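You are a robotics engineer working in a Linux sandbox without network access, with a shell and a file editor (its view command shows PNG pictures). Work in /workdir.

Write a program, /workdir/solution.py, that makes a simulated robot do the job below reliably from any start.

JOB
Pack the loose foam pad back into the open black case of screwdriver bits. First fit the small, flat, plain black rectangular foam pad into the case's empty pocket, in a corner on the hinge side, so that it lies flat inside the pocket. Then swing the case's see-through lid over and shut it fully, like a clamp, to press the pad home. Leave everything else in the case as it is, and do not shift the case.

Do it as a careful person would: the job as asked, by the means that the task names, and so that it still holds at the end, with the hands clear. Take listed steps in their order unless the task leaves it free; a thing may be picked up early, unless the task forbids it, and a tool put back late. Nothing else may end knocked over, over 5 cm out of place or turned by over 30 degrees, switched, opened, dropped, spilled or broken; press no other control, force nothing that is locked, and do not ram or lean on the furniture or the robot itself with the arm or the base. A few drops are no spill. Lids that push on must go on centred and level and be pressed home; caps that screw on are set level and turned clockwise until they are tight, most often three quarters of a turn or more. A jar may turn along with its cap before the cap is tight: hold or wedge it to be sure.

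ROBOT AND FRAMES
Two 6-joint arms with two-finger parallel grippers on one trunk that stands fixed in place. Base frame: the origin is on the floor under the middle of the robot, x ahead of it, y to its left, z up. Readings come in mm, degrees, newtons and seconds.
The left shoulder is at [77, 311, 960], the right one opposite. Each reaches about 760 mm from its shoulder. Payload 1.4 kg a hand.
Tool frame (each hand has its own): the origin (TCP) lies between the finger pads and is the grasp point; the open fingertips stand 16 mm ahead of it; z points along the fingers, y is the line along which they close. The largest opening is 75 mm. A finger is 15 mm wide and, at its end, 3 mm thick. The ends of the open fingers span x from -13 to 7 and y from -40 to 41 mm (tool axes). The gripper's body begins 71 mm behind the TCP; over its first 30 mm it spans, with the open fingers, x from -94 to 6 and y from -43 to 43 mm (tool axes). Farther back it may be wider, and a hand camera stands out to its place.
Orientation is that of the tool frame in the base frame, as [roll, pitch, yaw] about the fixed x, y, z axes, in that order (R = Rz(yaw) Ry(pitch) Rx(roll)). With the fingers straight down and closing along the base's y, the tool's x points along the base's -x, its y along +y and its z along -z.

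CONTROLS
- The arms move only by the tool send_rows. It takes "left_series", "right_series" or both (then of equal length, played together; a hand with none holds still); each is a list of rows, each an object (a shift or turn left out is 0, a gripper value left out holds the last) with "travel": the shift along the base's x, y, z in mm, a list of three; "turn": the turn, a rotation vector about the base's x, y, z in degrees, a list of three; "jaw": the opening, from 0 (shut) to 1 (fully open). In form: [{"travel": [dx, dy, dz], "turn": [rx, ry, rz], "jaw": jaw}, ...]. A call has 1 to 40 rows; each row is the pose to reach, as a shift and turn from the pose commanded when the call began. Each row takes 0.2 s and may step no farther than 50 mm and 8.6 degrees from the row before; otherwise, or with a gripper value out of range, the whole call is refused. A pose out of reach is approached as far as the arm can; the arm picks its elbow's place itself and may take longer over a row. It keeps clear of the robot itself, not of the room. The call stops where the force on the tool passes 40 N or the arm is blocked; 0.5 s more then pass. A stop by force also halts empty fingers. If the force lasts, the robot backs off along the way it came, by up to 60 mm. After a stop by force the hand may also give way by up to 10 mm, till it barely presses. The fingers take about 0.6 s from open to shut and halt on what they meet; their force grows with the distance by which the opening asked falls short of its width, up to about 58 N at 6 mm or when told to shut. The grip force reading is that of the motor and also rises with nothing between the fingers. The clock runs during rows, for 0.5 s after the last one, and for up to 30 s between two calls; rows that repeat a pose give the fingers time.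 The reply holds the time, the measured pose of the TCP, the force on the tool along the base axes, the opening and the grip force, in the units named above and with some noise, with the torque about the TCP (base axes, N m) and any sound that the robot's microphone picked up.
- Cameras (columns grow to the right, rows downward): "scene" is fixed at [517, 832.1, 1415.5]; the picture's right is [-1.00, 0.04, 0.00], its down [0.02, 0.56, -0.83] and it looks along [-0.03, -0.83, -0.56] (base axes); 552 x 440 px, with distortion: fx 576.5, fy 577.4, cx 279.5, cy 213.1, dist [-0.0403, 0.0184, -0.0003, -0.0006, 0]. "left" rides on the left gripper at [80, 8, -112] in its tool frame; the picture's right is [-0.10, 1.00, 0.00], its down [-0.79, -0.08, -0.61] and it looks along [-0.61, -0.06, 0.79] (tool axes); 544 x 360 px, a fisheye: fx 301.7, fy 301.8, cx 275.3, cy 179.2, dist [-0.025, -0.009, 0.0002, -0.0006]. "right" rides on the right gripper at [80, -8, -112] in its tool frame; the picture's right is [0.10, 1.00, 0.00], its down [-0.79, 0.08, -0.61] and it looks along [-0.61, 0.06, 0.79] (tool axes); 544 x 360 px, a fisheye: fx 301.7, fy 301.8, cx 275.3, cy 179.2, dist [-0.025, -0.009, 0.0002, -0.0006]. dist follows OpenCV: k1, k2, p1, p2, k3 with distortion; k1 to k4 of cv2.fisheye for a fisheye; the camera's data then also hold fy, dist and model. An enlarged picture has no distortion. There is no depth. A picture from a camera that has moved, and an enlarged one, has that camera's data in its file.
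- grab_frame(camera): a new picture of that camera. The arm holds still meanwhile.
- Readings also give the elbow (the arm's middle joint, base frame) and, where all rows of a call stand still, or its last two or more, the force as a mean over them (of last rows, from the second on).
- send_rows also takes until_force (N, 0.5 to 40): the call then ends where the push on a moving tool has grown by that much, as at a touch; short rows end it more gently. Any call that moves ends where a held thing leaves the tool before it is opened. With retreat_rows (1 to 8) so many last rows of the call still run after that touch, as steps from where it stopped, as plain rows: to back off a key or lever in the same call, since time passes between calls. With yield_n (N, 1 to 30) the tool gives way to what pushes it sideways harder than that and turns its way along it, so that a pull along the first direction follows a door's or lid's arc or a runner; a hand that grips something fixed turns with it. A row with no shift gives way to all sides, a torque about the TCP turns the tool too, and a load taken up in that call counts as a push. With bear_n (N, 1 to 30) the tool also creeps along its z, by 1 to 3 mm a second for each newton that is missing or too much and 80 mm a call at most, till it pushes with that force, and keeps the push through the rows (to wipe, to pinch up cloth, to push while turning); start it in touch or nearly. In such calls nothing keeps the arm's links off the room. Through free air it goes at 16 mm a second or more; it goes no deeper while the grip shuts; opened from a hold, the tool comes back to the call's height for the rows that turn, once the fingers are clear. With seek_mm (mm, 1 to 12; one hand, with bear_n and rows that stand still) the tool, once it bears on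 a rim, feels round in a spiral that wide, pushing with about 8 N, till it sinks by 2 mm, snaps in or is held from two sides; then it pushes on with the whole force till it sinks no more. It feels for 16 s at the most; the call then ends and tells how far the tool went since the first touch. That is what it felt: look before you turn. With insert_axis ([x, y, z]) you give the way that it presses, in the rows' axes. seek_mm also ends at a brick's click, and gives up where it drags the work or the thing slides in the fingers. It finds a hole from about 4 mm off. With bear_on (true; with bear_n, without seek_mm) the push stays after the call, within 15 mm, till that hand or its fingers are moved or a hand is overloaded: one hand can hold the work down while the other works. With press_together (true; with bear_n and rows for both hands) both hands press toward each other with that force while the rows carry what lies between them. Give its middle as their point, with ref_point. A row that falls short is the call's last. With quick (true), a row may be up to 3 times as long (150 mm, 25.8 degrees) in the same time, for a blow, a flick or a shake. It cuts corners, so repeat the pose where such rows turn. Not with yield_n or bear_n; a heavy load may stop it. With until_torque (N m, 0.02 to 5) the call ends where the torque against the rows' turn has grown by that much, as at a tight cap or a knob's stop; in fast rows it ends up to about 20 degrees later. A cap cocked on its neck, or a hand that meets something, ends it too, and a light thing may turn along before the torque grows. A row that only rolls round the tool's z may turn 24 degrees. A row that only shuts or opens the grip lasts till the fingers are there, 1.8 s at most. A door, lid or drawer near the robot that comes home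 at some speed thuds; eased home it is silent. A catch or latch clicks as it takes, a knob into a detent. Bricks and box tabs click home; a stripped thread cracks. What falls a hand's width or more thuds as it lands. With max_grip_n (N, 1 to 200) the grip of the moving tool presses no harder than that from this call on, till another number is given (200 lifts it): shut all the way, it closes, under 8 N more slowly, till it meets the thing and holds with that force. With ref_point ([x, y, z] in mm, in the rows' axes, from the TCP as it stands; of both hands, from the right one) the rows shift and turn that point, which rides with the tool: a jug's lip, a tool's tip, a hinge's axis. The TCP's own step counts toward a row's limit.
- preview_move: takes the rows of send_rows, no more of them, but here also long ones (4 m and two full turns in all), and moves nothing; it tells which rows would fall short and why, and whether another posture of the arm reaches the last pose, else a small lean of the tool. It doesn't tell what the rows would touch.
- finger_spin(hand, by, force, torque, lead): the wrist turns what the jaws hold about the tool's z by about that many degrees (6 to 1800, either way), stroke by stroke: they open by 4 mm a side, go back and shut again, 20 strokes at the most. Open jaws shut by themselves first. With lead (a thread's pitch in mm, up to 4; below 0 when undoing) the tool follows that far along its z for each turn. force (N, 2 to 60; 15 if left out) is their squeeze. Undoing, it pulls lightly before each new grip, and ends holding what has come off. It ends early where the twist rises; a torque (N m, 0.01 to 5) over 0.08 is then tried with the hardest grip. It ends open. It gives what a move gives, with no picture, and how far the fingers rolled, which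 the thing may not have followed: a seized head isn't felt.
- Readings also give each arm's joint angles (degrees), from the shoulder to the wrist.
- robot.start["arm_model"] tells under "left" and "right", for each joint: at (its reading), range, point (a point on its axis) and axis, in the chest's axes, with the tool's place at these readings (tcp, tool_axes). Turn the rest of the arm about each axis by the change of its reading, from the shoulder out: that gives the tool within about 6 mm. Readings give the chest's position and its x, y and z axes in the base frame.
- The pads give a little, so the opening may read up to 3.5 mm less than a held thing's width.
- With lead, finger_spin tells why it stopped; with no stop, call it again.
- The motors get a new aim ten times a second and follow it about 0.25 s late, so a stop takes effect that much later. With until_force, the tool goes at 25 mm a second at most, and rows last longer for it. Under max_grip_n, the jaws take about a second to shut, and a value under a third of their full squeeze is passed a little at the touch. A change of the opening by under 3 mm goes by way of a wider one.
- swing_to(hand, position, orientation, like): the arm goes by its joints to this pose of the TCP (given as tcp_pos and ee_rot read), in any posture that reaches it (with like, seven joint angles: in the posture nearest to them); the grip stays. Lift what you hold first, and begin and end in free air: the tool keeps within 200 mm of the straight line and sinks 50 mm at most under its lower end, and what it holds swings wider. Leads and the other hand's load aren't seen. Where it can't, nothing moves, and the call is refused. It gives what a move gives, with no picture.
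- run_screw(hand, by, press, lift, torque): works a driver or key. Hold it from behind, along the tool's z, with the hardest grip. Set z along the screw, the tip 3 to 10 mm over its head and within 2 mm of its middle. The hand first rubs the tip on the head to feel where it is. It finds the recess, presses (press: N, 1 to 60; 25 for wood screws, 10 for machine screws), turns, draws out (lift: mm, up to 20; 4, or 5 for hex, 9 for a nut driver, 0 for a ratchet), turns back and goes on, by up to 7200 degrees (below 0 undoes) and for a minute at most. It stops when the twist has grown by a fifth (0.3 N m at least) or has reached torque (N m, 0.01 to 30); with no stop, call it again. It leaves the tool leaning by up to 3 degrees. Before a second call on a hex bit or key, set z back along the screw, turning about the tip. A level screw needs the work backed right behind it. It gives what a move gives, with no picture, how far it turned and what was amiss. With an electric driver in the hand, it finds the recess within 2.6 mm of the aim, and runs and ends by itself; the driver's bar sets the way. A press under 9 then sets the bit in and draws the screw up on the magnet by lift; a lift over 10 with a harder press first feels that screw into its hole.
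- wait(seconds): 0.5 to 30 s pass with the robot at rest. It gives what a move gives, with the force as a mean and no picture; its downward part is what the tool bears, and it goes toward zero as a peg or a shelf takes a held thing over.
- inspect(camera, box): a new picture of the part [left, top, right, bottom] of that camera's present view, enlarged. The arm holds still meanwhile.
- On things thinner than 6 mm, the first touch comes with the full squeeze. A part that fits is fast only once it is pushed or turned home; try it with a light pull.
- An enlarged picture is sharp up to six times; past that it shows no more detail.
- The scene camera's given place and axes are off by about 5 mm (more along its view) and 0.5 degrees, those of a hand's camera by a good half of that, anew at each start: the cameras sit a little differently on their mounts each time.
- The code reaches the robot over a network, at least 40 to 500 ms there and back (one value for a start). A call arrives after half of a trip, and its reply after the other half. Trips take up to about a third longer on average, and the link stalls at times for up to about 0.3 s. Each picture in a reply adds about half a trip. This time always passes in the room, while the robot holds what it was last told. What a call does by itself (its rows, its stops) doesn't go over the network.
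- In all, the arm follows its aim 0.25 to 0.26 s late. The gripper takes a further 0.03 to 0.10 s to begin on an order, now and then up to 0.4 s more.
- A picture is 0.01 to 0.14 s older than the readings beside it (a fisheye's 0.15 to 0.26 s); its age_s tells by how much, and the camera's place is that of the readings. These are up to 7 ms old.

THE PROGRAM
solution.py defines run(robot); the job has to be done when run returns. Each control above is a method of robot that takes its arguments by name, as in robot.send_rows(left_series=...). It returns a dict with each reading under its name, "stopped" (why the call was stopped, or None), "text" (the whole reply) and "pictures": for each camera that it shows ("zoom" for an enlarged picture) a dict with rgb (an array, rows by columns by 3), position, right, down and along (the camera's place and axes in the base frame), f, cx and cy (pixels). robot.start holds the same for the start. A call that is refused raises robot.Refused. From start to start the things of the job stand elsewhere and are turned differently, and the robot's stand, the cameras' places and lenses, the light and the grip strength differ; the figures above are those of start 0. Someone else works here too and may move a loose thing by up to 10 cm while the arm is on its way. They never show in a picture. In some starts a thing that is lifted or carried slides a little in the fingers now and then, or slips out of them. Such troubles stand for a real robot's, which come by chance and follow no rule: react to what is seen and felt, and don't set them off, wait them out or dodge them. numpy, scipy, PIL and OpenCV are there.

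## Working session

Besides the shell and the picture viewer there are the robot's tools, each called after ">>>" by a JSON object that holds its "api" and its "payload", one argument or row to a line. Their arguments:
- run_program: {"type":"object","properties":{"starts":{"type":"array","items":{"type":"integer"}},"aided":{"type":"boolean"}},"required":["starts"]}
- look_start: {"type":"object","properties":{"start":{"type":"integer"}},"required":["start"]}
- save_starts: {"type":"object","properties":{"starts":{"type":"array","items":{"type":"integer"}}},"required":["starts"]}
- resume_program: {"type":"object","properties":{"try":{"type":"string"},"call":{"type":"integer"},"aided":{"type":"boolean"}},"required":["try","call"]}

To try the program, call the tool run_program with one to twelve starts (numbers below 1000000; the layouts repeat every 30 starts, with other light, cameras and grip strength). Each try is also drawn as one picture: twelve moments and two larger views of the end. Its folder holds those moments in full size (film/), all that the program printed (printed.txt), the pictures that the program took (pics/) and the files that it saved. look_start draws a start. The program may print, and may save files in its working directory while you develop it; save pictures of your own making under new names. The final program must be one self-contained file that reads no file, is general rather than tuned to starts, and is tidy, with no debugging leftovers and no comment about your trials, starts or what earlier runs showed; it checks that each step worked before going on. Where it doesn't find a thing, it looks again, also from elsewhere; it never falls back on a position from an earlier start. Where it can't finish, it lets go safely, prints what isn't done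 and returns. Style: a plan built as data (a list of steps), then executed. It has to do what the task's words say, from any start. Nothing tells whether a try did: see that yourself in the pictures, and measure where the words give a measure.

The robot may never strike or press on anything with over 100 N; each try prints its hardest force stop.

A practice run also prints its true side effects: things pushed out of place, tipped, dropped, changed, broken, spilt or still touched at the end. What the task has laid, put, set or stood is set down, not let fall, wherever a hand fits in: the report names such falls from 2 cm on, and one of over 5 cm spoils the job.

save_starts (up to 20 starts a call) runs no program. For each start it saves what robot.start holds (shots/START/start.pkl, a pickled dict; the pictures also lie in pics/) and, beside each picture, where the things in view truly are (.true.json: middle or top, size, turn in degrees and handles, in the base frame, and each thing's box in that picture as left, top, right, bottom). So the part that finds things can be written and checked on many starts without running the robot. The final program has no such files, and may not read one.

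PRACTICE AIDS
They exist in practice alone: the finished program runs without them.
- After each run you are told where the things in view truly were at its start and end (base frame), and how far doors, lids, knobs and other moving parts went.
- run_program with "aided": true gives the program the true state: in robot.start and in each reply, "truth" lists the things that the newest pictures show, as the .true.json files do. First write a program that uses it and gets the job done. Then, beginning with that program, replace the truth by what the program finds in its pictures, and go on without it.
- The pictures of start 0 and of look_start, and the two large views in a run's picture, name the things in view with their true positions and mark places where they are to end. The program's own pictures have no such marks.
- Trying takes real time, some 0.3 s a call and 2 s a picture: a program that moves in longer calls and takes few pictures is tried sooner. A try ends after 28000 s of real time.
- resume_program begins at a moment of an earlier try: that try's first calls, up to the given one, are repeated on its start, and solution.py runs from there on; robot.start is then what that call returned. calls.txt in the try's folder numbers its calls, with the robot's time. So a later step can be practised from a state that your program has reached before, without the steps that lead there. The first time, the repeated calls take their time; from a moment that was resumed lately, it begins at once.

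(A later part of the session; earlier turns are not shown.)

>>> {"api": "run_program", "payload": {
  "starts": [3],
  "aided": true
}}

```text
start 3: the program ran to its end; ended at 37 s after 42 calls; force stops 0; side effects: none; picture: runs/004_start3/film.png
truly, at the start (base frame, mm): foam pad middle [485.0, 139.0, 724.0], turned 109.0 degrees; bit case pocket top [492.0, -90.0, 723.0], turned -90.0 degrees; bit case lid middle [557.0, -150.0, 778.0], turned to 123.8 degrees (shut 0.0, open 180.0); plastic spudger middle [360.0, 510.0, 722.0], turned -94.0 degrees; blue brush middle [320.0, 513.0, 723.0], turned -82.0 degrees; alcohol pad middle [440.0, 500.0, 734.0], turned -90.0 degrees; bit case middle [471.0, -160.0, 731.0], turned -90.0 degrees; small opening pick middle [440.0, -89.0, 733.0], turned -90.0 degrees; microfibre cloth middle [374.0, 698.0, 721.0]; bit magnetiser middle [447.0, -90.0, 727.0], turned -90.0 degrees; power adapter middle [575.0, -150.0, 749.0], turned 0.0 degrees; star pillow middle [613.0, 745.0, 755.0]
truly, at the end (base frame, mm): foam pad middle [485.0, 139.0, 724.0], turned 109.0 degrees; bit case pocket top [492.0, -90.0, 723.0], turned -90.0 degrees; bit case lid middle [557.0, -150.0, 778.0], turned to 123.8 degrees (shut 0.0, open 180.0); small opening pick middle [440.0, -89.0, 733.0], turned -90.0 degrees; bit magnetiser middle [447.0, -90.0, 727.0], turned -90.0 degrees; cross bit middle [445.0, -117.0, 737.0], turned -90.0 degrees; cross bit middle [458.0, -117.0, 737.0], turned -90.0 degrees; cross bit middle [433.0, -117.0, 737.0], turned -90.0 degrees; cross bit middle [470.0, -117.0, 737.0], turned -90.0 degrees; cross bit middle [482.0, -117.0, 737.0], turned -90.0 degrees; cross bit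 middle [445.0, -125.0, 737.0], turned -90.0 degrees; cross bit middle [458.0, -125.0, 737.0], turned -90.0 degrees; cross bit middle [433.0, -125.0, 737.0], turned -90.0 degrees; cross bit middle [470.0, -125.0, 737.0], turned -90.0 degrees; cross bit middle [494.0, -117.0, 737.0], turned -90.0 degrees; cross bit middle [482.0, -125.0, 737.0], turned -90.0 degrees
truly, parts that move: bit case lid turns from 0 (shut) to 180 (open) degrees: 123.8 at the start, 123.8 to 123.8 on the way, 123.8 at the end; laptop lid turns from 0 (shut) to 130 (open) degrees: -0 at the start, -0 to -0 on the way, -0 at the end
right go [ 477.7 -120.6  801.5] err [1.4 0.6 4. ] [-0.2 -0.9  0.3] F [-3.3, -0.2, 0.9] gap 75.0 0.0 stop None []
right go [ 477.7 -160.6  801.5] err [1.3 0.9 0.6] [-0.3 -0.3 -0.3] F [2.0, -0.3, 0.0] gap 75.0 0.0 stop None []
right go [ 477.7 -220.6  801.5] err [0.1 2.1 4.2] [ 0.1 -0.2 -0.3] F [-4.2, 0.8, 1.5] gap 75.0 0.0 stop None []
right go [ 484.4 -102.6  797.8] err [-1.2 -2.3 -5.9] [-0.4  0.9 -0.5] F [3.3, 1.4, -2.1] gap 75.0 0.2 stop None []
right go [483.9 -98.8 798.4] err [0.2 3.2 3.7] [ 0.5 -0.6  0.4] F [-1.9, -0.8, 0.7] gap 75.0 0.0 stop None []
right go [495.9 -98.3 798.9] err [0.3 0.6 4. ] [ 0.1 -0.4  0.7] F [-6.0, -1.8, 0.0] gap 75.0 0.1 stop None []
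right go [483.7 -81.5 798.4] err [-0.6 -1.  -7.2] [0.1 0.8 0.3] F [5.1, 2.4, -2.4] gap 75.0 0.1 stop None []
right go [452.7 -50.5 795.9] err [0.6 0.4 0.5] [0.3 0.2 0.5] F [2.1, 0.6, -0.2] gap 75.0 0.1 stop None []
```

```bash
cd /workdir; cat > t4.py <<'E'
from dev import *
log=pickle.load(open('runs/004_start3/log.pkl','rb'))
def br(a,g=.5): return (255*(a/255.)**g).astype(np.uint8)[...,::-1]
M=np.vstack([np.hstack([br(l[2]['rgb']) for l in log[k:k+3]]) for k in(0,3)])
cv2.imwrite('pics/a.png',M)
M=np.vstack([np.hstack([br(l[2]['rgb']) for l in log[6:8]]+[br(log[7][3]['rgb'])]),np.hstack([br(log[i][3]['rgb']) for i in (1,3,5)])])
cv2.imwrite('pics/b.png',M)
E
python3 t4.py
```

```text
(no output)
```

View /workdir/pics/a.png

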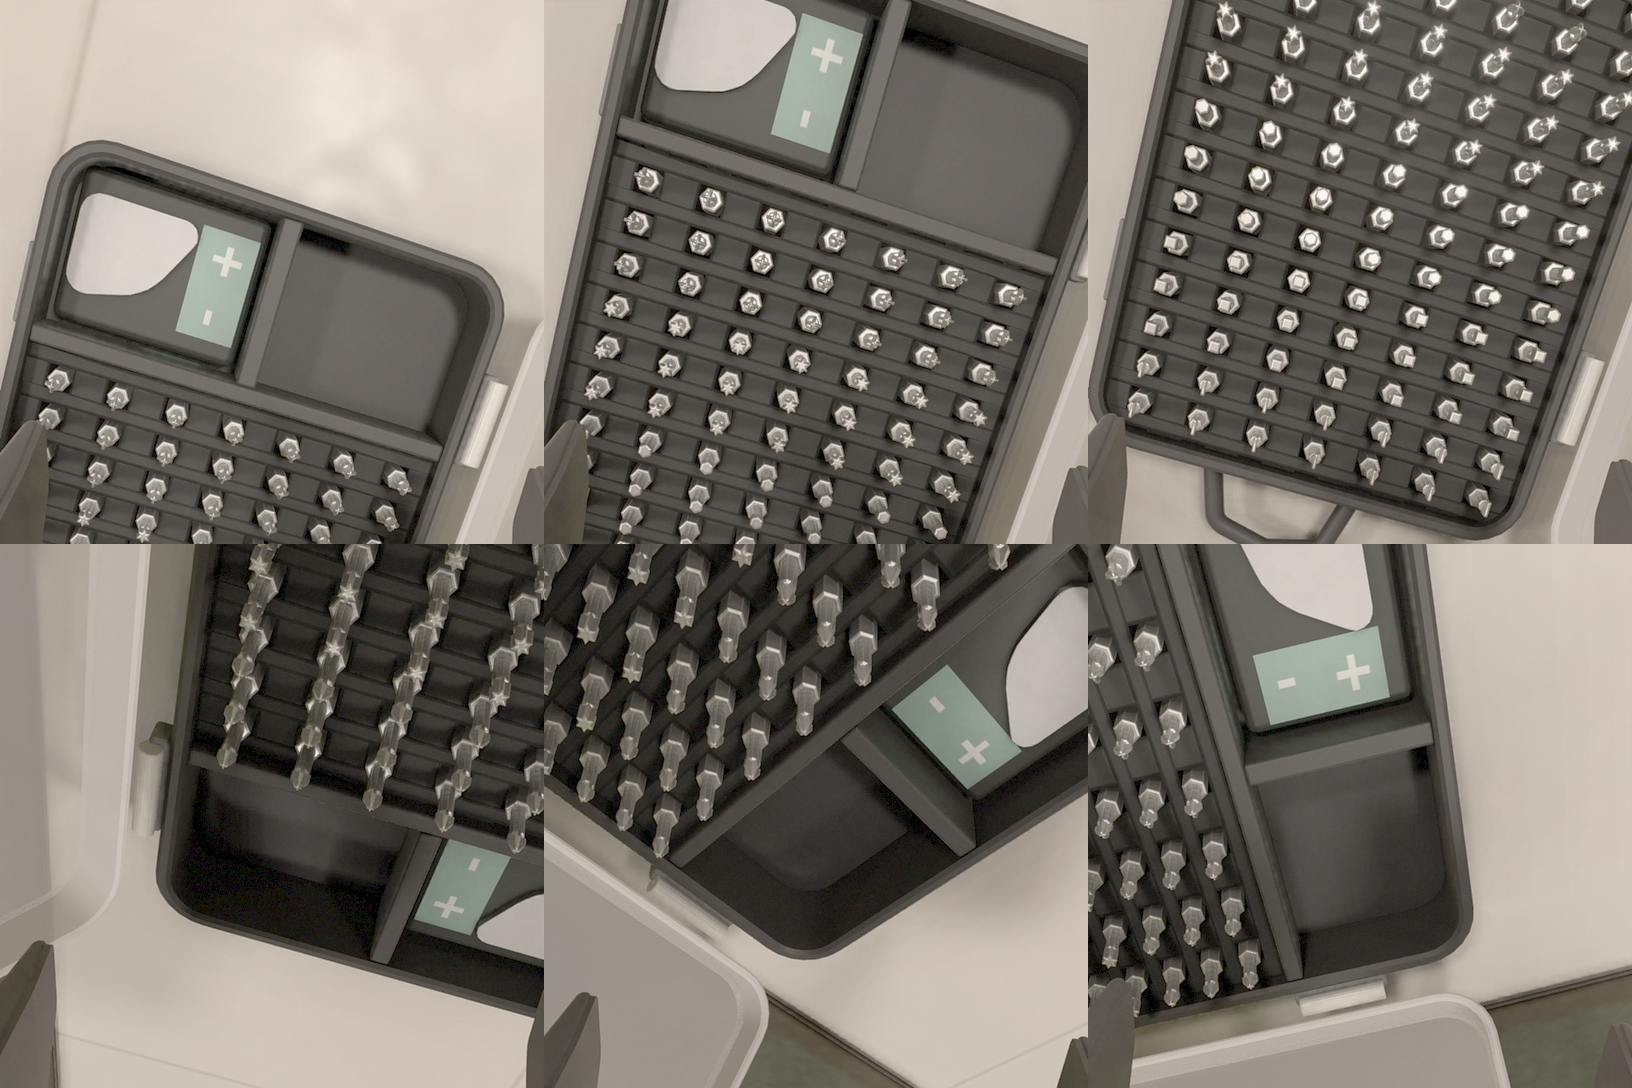

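View /workdir/pics/b.png

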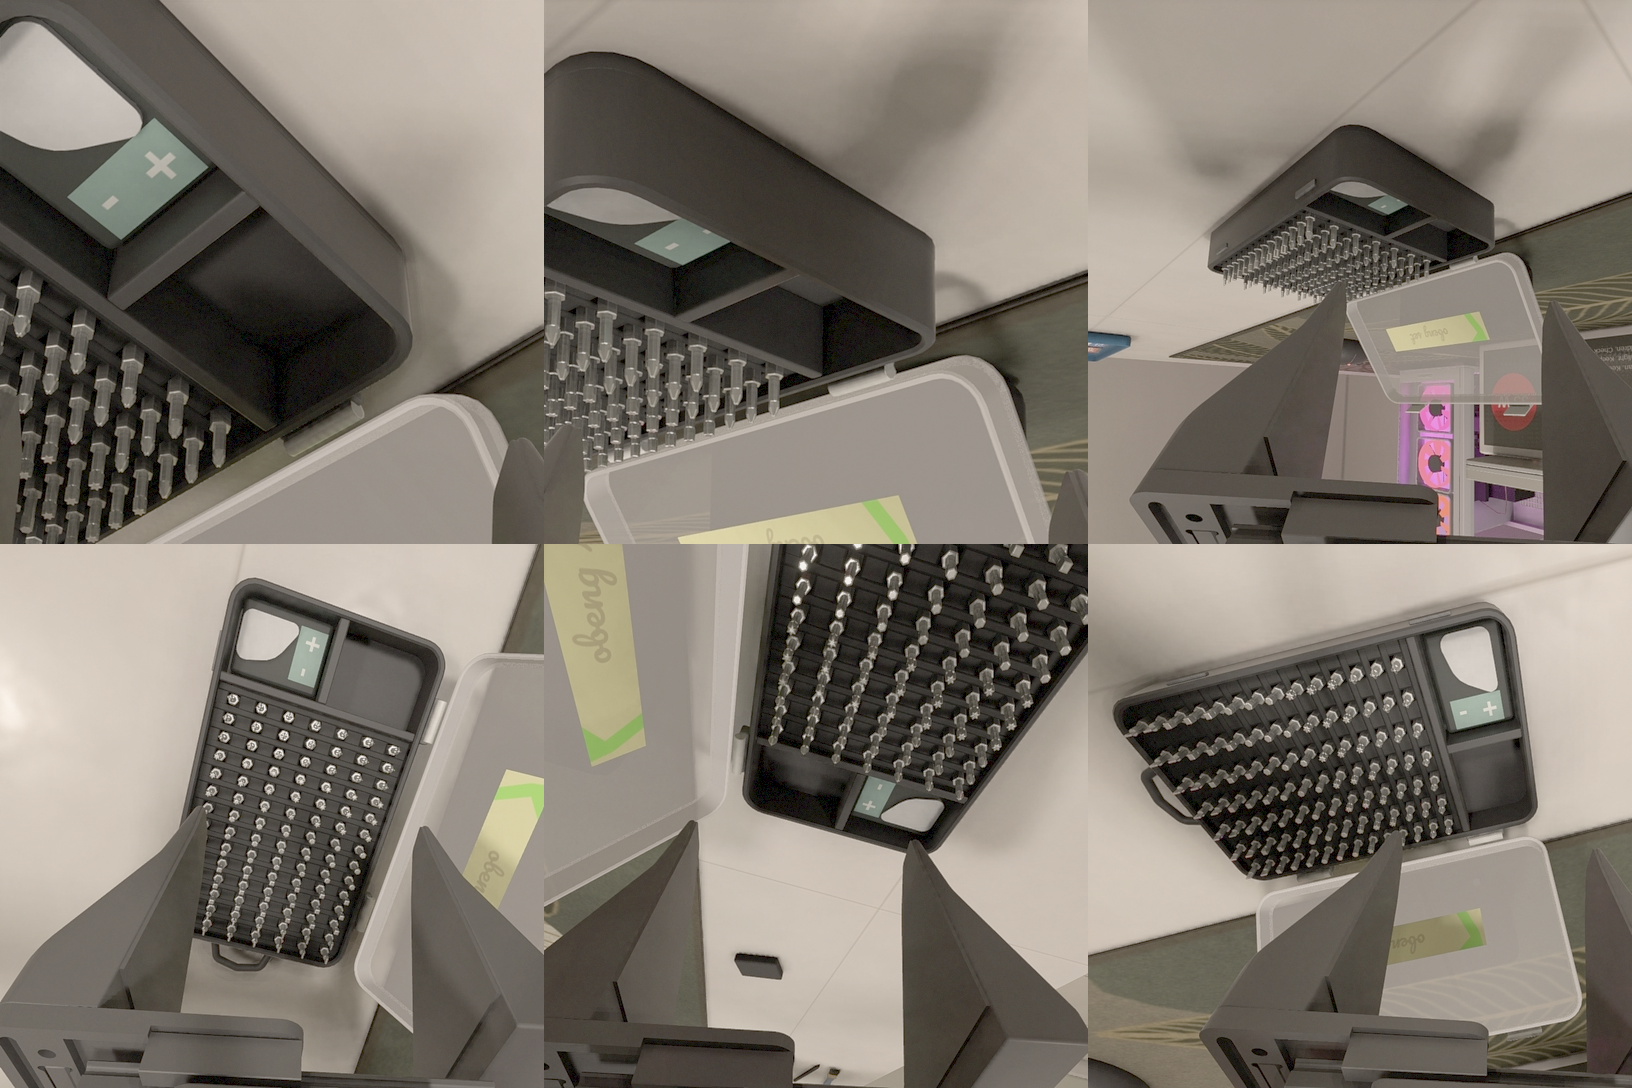

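```bash
cd /workdir; cat > fit1.py <<'E'
from dev import *
from scipy.optimize import least_squares
from scipy.ndimage import map_coordinates, gaussian_filter
np.set_printoptions(precision=2,suppress=True,linewidth=200)
log=pickle.load(open('runs/004_start3/log.pkl','rb'))
O=np.array([492,-90,720.])
PAR=dict(x0=-69.5,x1=24.5,y0=-140,y1=20,ro=10,hl=.4,h=21.6,t=2.5,ri=7.5,yd0=-20,yd1=-17,hd=19,xd0=-24,xd1=-21,gx0=-40,gx1=-28,gy0=-12,gy1=12,gz=12.2,fz=3)
def ring(x0,x1,y0,y1,r):
    P=[];N=[]
    cs=[(x1-r,y1-r),(x0+r,y1-r),(x0+r,y0+r),(x1-r,y0+r)]
    for k in range(4):
        c=np.array(cs[k]);c2=np.array(cs[(k+1)%4])
        for a in np.radians(k*90+np.arange(7.5,90,15)):
            n=np.array([np.cos(a),np.sin(a)]);P.append(c+r*n);N.append(n)
        a=np.radians(k*90+90);n=np.array([np.cos(a),np.sin(a)])
        for s in np.linspace(0.02,.98,30 if k%2==0 else 50): P.append(c+(c2-c)*s+r*n);N.append(n)
    return np.array(P),np.array(N)
def model(p,C):
    """points, tangents, polarity(+1 brighter towards n), n, id"""
    out=[]
    def add(P,T,N,pol,vis,id): out.append((P,T,N,np.full(len(P),pol),vis,np.full(len(P),id)))
    P,N=ring(p['x0'],p['x1'],p['y0'],p['y1'],p['ro']);N=np.c_[N,np.zeros(len(N))];T=np.cross([0,0,1],N)
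    face=((C[:2]-P)*N[:,:2]).sum(1)>0
    add(np.c_[P,np.where(face,p['hl'],p['h'])],T,N,1,np.ones(len(P),bool),0)
    P,N=ring(p['x0']+p['t'],p['x1']-p['t'],p['y0']+p['t'],p['y1']-p['t'],p['ri']);N=np.c_[N,np.zeros(len(N))]
    add(np.c_[P,np.full(len(P),22)],T,N,1,P[:,1]>-20,1)
    add(np.c_[P,np.full(len(P),p['fz'])],T,N,-1,(P[:,1]>-12)&(P[:,0]>-15)&(((C[:2]-P)*N[:,:2]).sum(1)<-10)&(C[2]>140),5)
    def seg(a,b,n,pol,id,m=20):
        a=np.array(a,float);b=np.array(b,float);s=np.linspace(0.03,.97,m)[:,None]
        add(a+(b-a)*s,np.tile((b-a)/np.linalg.norm(b-a),(m,1)),np.tile(n,(m,1)),pol,np.ones(m,bool),id)
    seg([-65,p['yd0'],p['hd']],[20,p['yd0'],p['hd']],[0,1.,0],1,2,30)
    seg([-65,p['yd1'],p['hd']],[20,p['yd1'],p['hd']],[0,-1.,0],1,2,30)
    seg([p['xd0'],-16,p['hd']],[p['xd0'],16,p['hd']],[1.,0,0],1,3)
    seg([p['xd1'],-16,p['hd']],[p['xd1'],16,p['hd']],[-1.,0,0],1,3)
    g=[(p['gx0'],p['gy0']),(p['gx1'],p['gy0']),(p['gx1'],p['gy1']),(p['gx0'],p['gy1'])]
    for k,n in enumerate([(0,1.,0),(-1.,0,0),(0,-1.,0),(1.,0,0)]): seg([*g[k],p['gz']],[*g[(k+1)%4],p['gz']],n,1,4,10)
    return [np.concatenate(x) for x in zip(*out)]
def camd(c,x):
    c=dict(c);R=Rot.from_rotvec(x[3:]/200).as_matrix()
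    c['position']=c['position']-O+x[:3]
    for k in('right','down','along'):c[k]=R@c[k]
    return c
def proj(c,P):
    X=(P-c['position'])@np.array([c['right'],c['down'],c['along']]).T
    return X[:,:2]/X[:,2:]*c['f']+[c['cx'],c['cy']]
views=[(i,l[k]) for i,l in enumerate(log) for k in(2,3)]
imgs=[gaussian_filter(np.log(v['rgb'].mean(2)+12),.8) for i,v in views]
X=np.zeros((len(log),6))
# coarse: green label centroid
for i,l in enumerate(log):
    v=l[3];im=v['rgb'].astype(int);m=((im[...,1]-im[...,0]>15)&(im[...,1]-im[...,2]<35)&(im[...,1]>60)).astype(np.uint8)
    n,lab,st,ce=cv2.connectedComponentsWithStats(m);u0=proj(camd(v,X[i]),np.array([[-34,0,12.]]))[0]
    k=max(range(1,n),key=lambda k:st[k,4]/(30+np.linalg.norm(ce[k]-u0)))
    r=least_squares(lambda w:np.r_[proj(camd(v,np.r_[0,0,0,w]),np.array([[-34,0,12.]]))[0]-ce[k],w*.01],np.zeros(3));X[i,3:]=r.x
keys=list(PAR);pv=np.array([PAR[k] for k in keys],float);pv0=pv.copy()
for it,rng in enumerate([5,4,3,2,2,1.5,1.2,1,.8,.6,.6,.5]):
    obs=[]
    for (i,v),im in zip(views,imgs):
        c=camd(v,X[i]);P,T,N,pol,vis,id=model(dict(zip(keys,pv)),c['position'])
        if it<3: vis=vis&np.isin(id,(0,4))
        u=proj(c,P);t=proj(c,P+T*.1)-u;t/=np.linalg.norm(t,axis=1)[:,None];n=t[:,::-1]*[1,-1]
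        n*=np.sign(((proj(c,P+N*.1)-u)*n).sum(1))[:,None]
        s=np.linspace(-1,1,61)*rng*c['f']/190
        U=u[:,None]+n[:,None]*s[None,:,None]
        pr=np.mean([map_coordinates(im,(U+t[:,None]*d).transpose(2,0,1)[::-1],order=1,mode='nearest') for d in(-2,-1,0,1,2)],0)
        g=np.gradient(pr,s,axis=1)*pol[:,None];k=g.argmax(1);gm=g.max(1)
        ok=vis&(u.min(1)>8)&(u.max(1)<536)&(k>0)&(k<60)&(gm>np.where(np.isin(id,(0,4)),.1,.015))
        obs.append((ok,u+n*s[k][:,None],n,c['position']))
    def res(z):
        X_=z[:X.size].reshape(X.shape);p=dict(zip(keys,z[X.size:]));out=[];
        for (i,v),(ok,u,n,C) in zip(views,obs):
            P=model(p,C)[0];out.append(((proj(camd(v,X_[i]),P)-u)*n).sum(1)[ok])
        w=np.full(len(keys),50 if it<2 else .3)
        return np.r_[np.concatenate(out),(z[X.size:]-pv0)*w,(p['xd0']+p['xd1']+45)*20,(p['y1']-p['y0']-160)*20,(p['y1']-20)*20,(p['hl']-.4)*20,X_.ravel()*.02]
    r=least_squares(res,np.r_[X.ravel(),pv],loss='cauchy',f_scale=max(.5,rng),max_nfev=6)
    X=r.x[:X.size].reshape(X.shape);pv=r.x[X.size:]
    print(it,np.median(abs(r.fun)))
print({k:round(v,2) for k,v in zip(keys,pv.tolist())})
print(np.c_[X[:,:3],np.degrees(X[:,3:]/200)])
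pickle.dump((X,dict(zip(keys,pv))),open('fit1.pkl','wb'))
T=[]
for (i,v),ob in zip(views,obs):
    c=camd(v,X[i]);P,_,_,_,vis,_=model(dict(zip(keys,pv)),c['position']);u=proj(c,P)
    a=np.ascontiguousarray((255*(v['rgb']/255.)**.5).astype(np.uint8)[...,::-1])
    for q,o in zip(u[vis],ob[0][vis]): cv2.circle(a,tuple(int(x) for x in np.clip(q*16,-1e5,1e5)),14,(0,255,0) if o else (0,0,255),-1,cv2.LINE_AA,4)
    T.append(a)
cv2.imwrite('pics/a.png',np.vstack([np.hstack([T[k] for k in(0,2,6)]),np.hstack([T[k] for k in(10,12,11)])]))
E
time python3 fit1.py
```

```text
Traceback (most recent call last):
  File "/workdir/fit1.py", line 53, in <module>
    k=max(range(1,n),key=lambda k:st[k,4]/(30+np.linalg.norm(ce[k]-u0)))
ValueError: max() iterable argument is empty

real	0m1.888s
user	0m1.033s
sys	0m0.936s
```

View /workdir/pics/a.png

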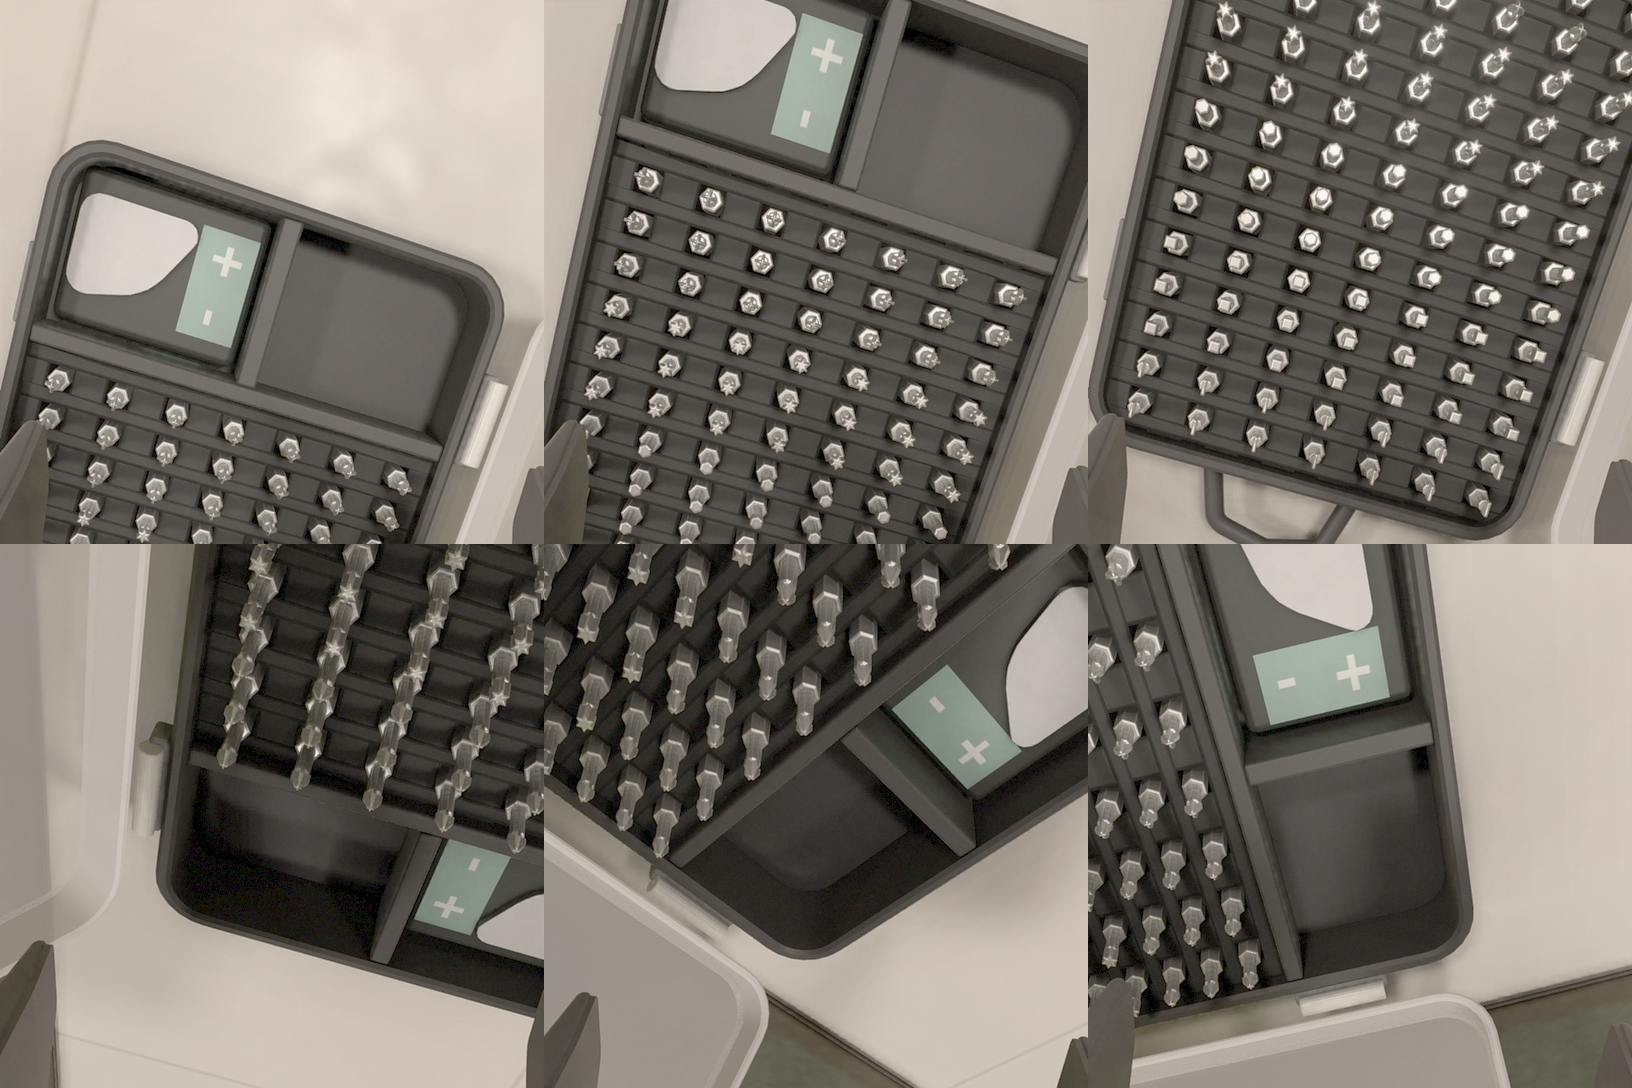

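```bash
cd /workdir; sed -i 's/^    k=max(range(1,n)/    if i==2: X[i]=X[1];continue\n    k=max(range(1,n)/' fit1.py; time python3 fit1.py
```

```text
Traceback (most recent call last):
  File "/workdir/fit1.py", line 54, in <module>
    k=max(range(1,n),key=lambda k:st[k,4]/(30+np.linalg.norm(ce[k]-u0)))
ValueError: max() iterable argument is empty

real	0m1.326s
user	0m0.964s
sys	0m0.536s
```

```bash
cd /workdir; sed -i 's/m=((im\[...,1\]-im\[...,0\]>15).*astype(np.uint8)/m=((im[...,1]>im[...,0]*1.12+2)\&(im[...,1]<im[...,2]*1.45)\&(im[...,1]>35)).astype(np.uint8)/' fit1.py; grep -n "1.12" fit1.py; time python3 fit1.py
```

```text
7:PAR=dict(x0=-69.5,x1=24.5,y0=-140,y1=20,ro=10,hl=.4,h=21.6,t=2.5,ri=7.5,yd0=-20,yd1=-17,hd=19,xd0=-24,xd1=-21,gx0=-40,gx1=-28,gy0=-12,gy1=12,gz=12.2,fz=3)
51:    v=l[3];im=v['rgb'].astype(int);m=((im[...,1]>im[...,0]*1.12+2)&(im[...,1]<im[...,2]*1.45)&(im[...,1]>35)).astype(np.uint8)
0 1.8474898620168334
1 1.181853414779436
2 0.5040881300432394
3 0.5433051891951253
4 0.6088181275864797
5 0.4776851308013489
6 0.41263484071421513
7 0.32896124831922285
8 0.2963646757577125
9 0.23994940380451382
10 0.23615540690541087
11 0.2221916698996712
{'x0': -67.63, 'x1': 25.45, 'y0': -140.93, 'y1': 20.0, 'ro': 11.32, 'hl': -2.88, 'h': 17.56, 't': 0.61, 'ri': 10.78, 'yd0': -16.28, 'yd1': -14.28, 'hd': 20.52, 'xd0': -24.32, 'xd1': -20.68, 'gx0': -37.69, 'gx1': -25.69, 'gy0': -10.71, 'gy1': 11.08, 'gz': 9.0, 'fz': 5.29}
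[[ -8.27   2.9   -5.47  -0.57  -2.36   1.9 ]
 [-10.74  11.89  -4.43  -2.92  -3.09   2.28]
 [ -5.07   4.36   0.69  -0.97  -1.89   1.92]
 [  2.6   -1.39  -3.06   0.15  -2.01   1.4 ]
 [ -0.23   0.84  -5.71  -0.87  -2.1    1.63]
 [-10.99  -5.04  -2.71   0.91  -3.11   1.74]
 [ -2.76   1.43  -7.09  -1.18  -0.67   1.47]
 [  7.51  -1.18 -12.04  -2.09   0.75  -0.38]]
real	2m36.570s
user	2m40.884s
sys	0m0.524s
```

View /workdir/pics/a.png

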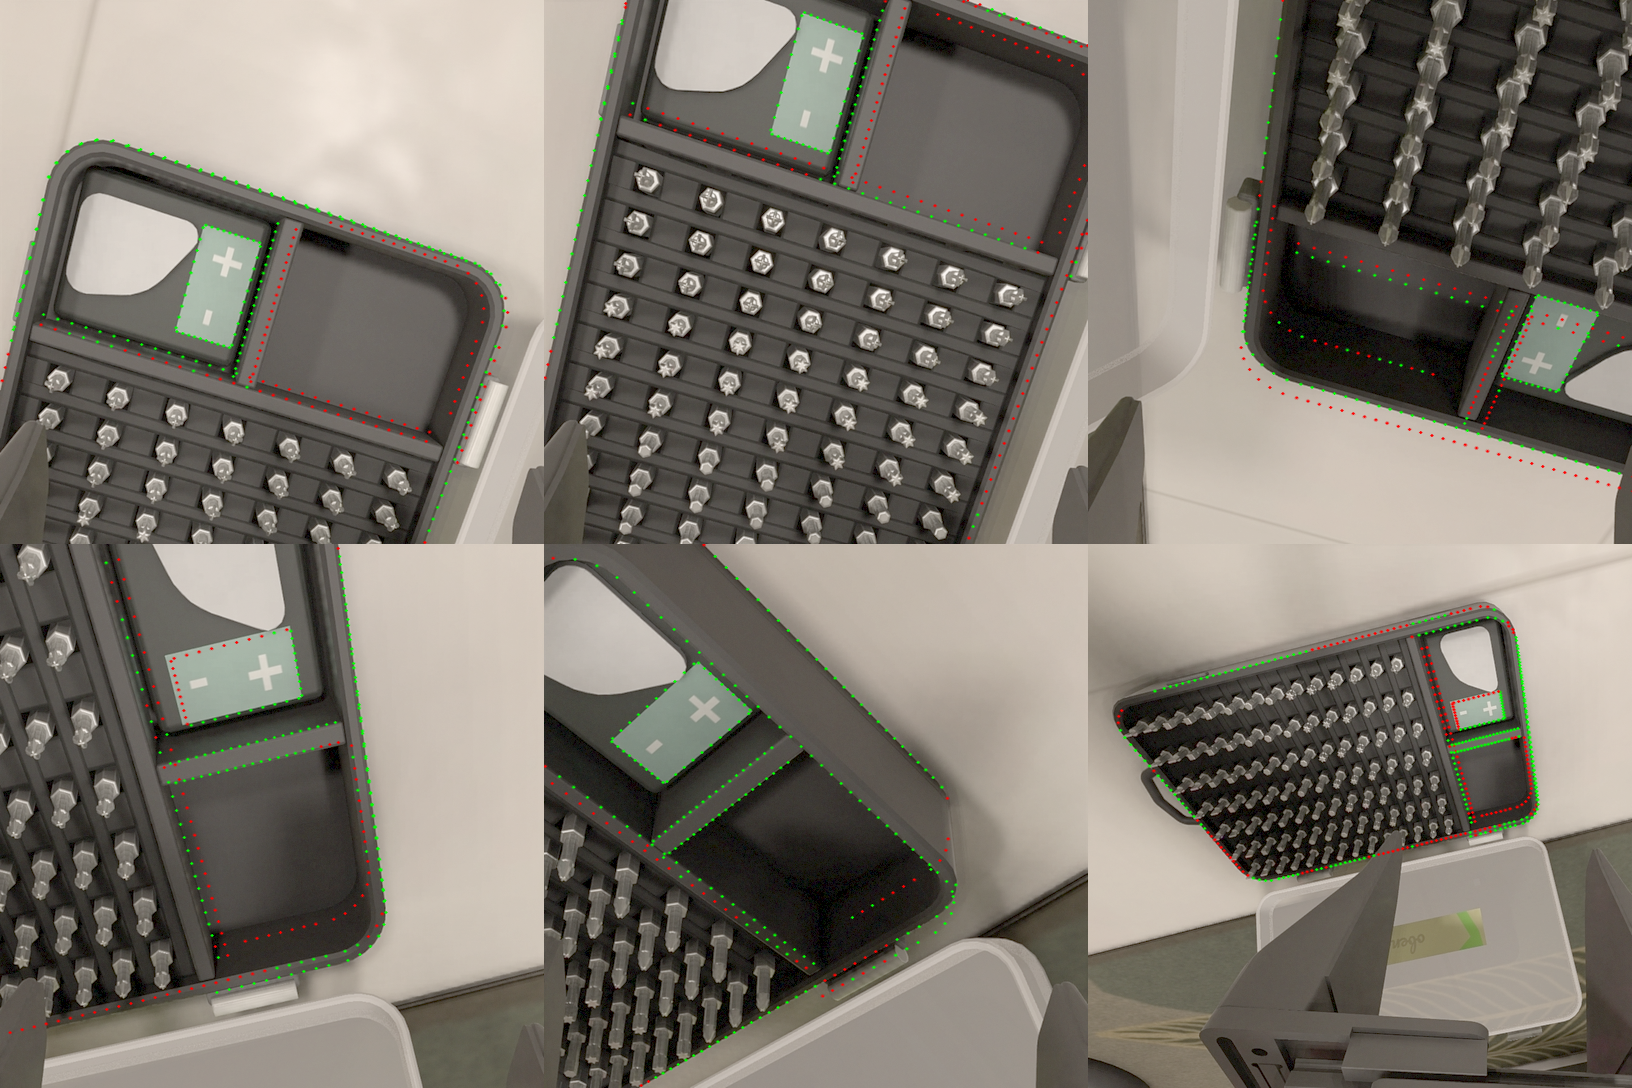

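```bash
cd /workdir; python3 - <<'E'
s=open('fit1.py').read()
s=s.replace("""def ring(x0,x1,y0,y1,r):
    P=[];N=[]""","""def ring(x0,x1,y0,y1,r):
    return RB@np.array([x0,x1,y0,y1,r]),RN
def ring0(x0,x1,y0,y1,r):
    P=[];N=[]""").replace("def model(p,C):","RB=np.stack([ring0(*e)[0] for e in np.eye(5)],-1);RN=ring0(0,1,0,1,.1)[1]\ndef model(p,C):")
s=s.replace("if it<3: vis=","if STAGE==1: vis=").replace("keys=list(PAR)","STAGE=1\nkeys=list(PAR)")
s=s.replace("w=np.full(len(keys),50 if it<2 else .3)","w=np.array([500 if k in('hl','h','gz') else 1 for k in keys])")
s=s.replace("(p['xd0']+p['xd1']+45)*20,(p['y1']-p['y0']-160)*20,(p['y1']-20)*20,(p['hl']-.4)*20,X_.ravel()*.02]","(p['x0']+p['x1']+45)*200,(p['y1']-20)*200,X_.ravel()*.2]")
s=s.replace("[5,4,3,2,2,1.5,1.2,1,.8,.6,.6,.5]","[6,5,4,4,3,3,2,2,1.5,1.2,1,.8,.6]")
s=s.replace("loss='cauchy'","loss=lambda z:rho(z,nd)").replace("    def res(z):","    nd=sum(o[0].sum() for o in obs)\n    def res(z):")
s=s.replace("def camd","def rho(z,n):\n    r=np.array([np.log1p(z),1/(1+z),-1/(1+z)**2]);r[0,n:]=z[n:];r[1,n:]=1;r[2,n:]=0;return r\ndef camd")
s=s.replace("max(.5,rng)","max(.7,rng*1.5)")
open('fit1.py','w').write(s)
E
time OMP_NUM_THREADS=1 python3 fit1.py
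```

```text
0 1.8285015107468336
1 1.4107027569193118
2 0.7784278124174719
3 0.7905300813453959
4 0.6873208990251382
5 0.6235247044495882
6 0.48322682964111807
7 0.46232658639400775
8 0.34833371977090427
9 0.30737129803236907
10 0.2796608208515522
11 0.2419392742543106
12 0.2049175271505691
{'x0': -69.96, 'x1': 24.96, 'y0': -141.28, 'y1': 20.0, 'ro': 11.38, 'hl': 0.4, 'h': 21.6, 't': 2.5, 'ri': 7.5, 'yd0': -20.0, 'yd1': -17.0, 'hd': 19.0, 'xd0': -24.0, 'xd1': -21.0, 'gx0': -39.48, 'gx1': -27.19, 'gy0': -11.19, 'gy1': 11.09, 'gz': 12.2, 'fz': 3.0}
[[ -7.58   4.26   2.55  -1.    -1.69   1.92]
 [ -7.44   4.5    2.24  -1.06  -1.65   1.94]
 [ -5.17   4.63   8.89  -0.88  -1.48   1.92]
 [  1.05  -5.19   3.38   0.37  -2.2    1.31]
 [ -3.21  -2.49   0.75  -0.59  -2.24   1.87]
 [-10.61 -14.03   7.06   3.45  -2.1    1.94]
 [ -8.42   1.77  -1.86  -0.91  -1.69   1.66]
 [  3.26   2.57  -2.48  -1.39   1.13  -0.46]]
real	0m58.100s
user	0m57.455s
sys	0m0.540s
```

View /workdir/pics/a.png

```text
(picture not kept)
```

```bash
cd /workdir; python3 - <<'E'
s=open('fit1.py').read()
a=s.index('# coarse');b=s.index('STAGE=1\n')
s=s[:a]+"""X,P0=pickle.load(open('fit1.pkl','rb'));PAR.update(P0);X[5]=[-7,0,2,*(np.radians([-.6,-2,1.9])*200)]
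PAR.update(t=2.8,ri=8.7,xd0=-24.4,xd1=-20.6,yd0=-20.5,yd1=-17,hd=20)
"""+s[b:]
s=s.replace("if STAGE==1: vis=","if it<5: vis=").replace("[6,5,4,4,3,3,2,2,1.5,1.2,1,.8,.6]","[4,3,2,1.5,1,1,1,.8,.8,.6,.6]").replace("pickle.dump((X,dict(zip(keys,pv))),open('fit1.pkl'","pickle.dump((X,dict(zip(keys,pv))),open('fit2.pkl'")
s=s.replace("500 if k in('hl','h','gz') else 1","500 if k in('hl','h') else 1")
s+='''
T=[]
for j in (0,2,10,12):
    i,v=views[j];c=camd(v,X[i])
    xs,ys=np.meshgrid(np.arange(-30,32,.1),np.arange(25,-30,-.1));u=proj(c,np.c_[xs.ravel(),ys.ravel(),np.full(xs.size,22)]).reshape(*xs.shape,2).astype(np.float32)
    a=cv2.remap(v['rgb'],u[...,0],u[...,1],cv2.INTER_CUBIC);a=np.ascontiguousarray((255*np.clip(a/90.,0,1)**.6).astype(np.uint8))
    for g in range(-30,32,5): cv2.line(a,((g+30)*10,0),((g+30)*10,8),(0,0,255));cv2.line(a,(0,(25-g)*10),(8,(25-g)*10),(0,0,255))
    cv2.rectangle(a,(105,95),(495,405),(0,255,255));T.append(a)
cv2.imwrite('pics/b.png',np.vstack([np.hstack(T[:2]),np.hstack(T[2:])]))
'''
open('fit2.py','w').write(s)
E
time OMP_NUM_THREADS=1 python3 fit2.py
```

```text
0 0.7201680238595493
1 0.6224079409439904
2 0.481000616647534
3 0.38414009949965383
4 0.27898085361599
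5 0.4731692309023004
6 0.4066303094859726
7 0.354527447577377
8 0.3079553844721771
9 0.27379912304865317
10 0.26607213758062
{'x0': -70.18, 'x1': 25.18, 'y0': -141.19, 'y1': 20.0, 'ro': 11.52, 'hl': 0.4, 'h': 21.6, 't': 3.17, 'ri': 8.17, 'yd0': -20.87, 'yd1': -17.62, 'hd': 21.5, 'xd0': -24.55, 'xd1': -20.79, 'gx0': -39.53, 'gx1': -27.21, 'gy0': -11.4, 'gy1': 10.95, 'gz': 12.72, 'fz': 3.39}
[[ -6.91   2.83   3.64  -0.62  -1.51   1.85]
 [ -6.94   3.24   3.33  -0.8   -1.51   1.9 ]
 [ -5.29   4.37   9.91  -0.72  -1.5    1.93]
 [  2.05  -2.74   5.08  -0.42  -1.94   1.5 ]
 [ -3.73  -2.03   1.62  -0.79  -2.23   1.62]
 [-14.62   0.18  -2.07  -0.7   -4.11   1.64]
 [ -8.14   0.57   0.65  -0.36  -1.32   1.81]
 [ -0.17   6.88   4.21  -0.43   1.11  -0.83]]
real	1m3.285s
user	1m1.526s
sys	0m1.580s
```

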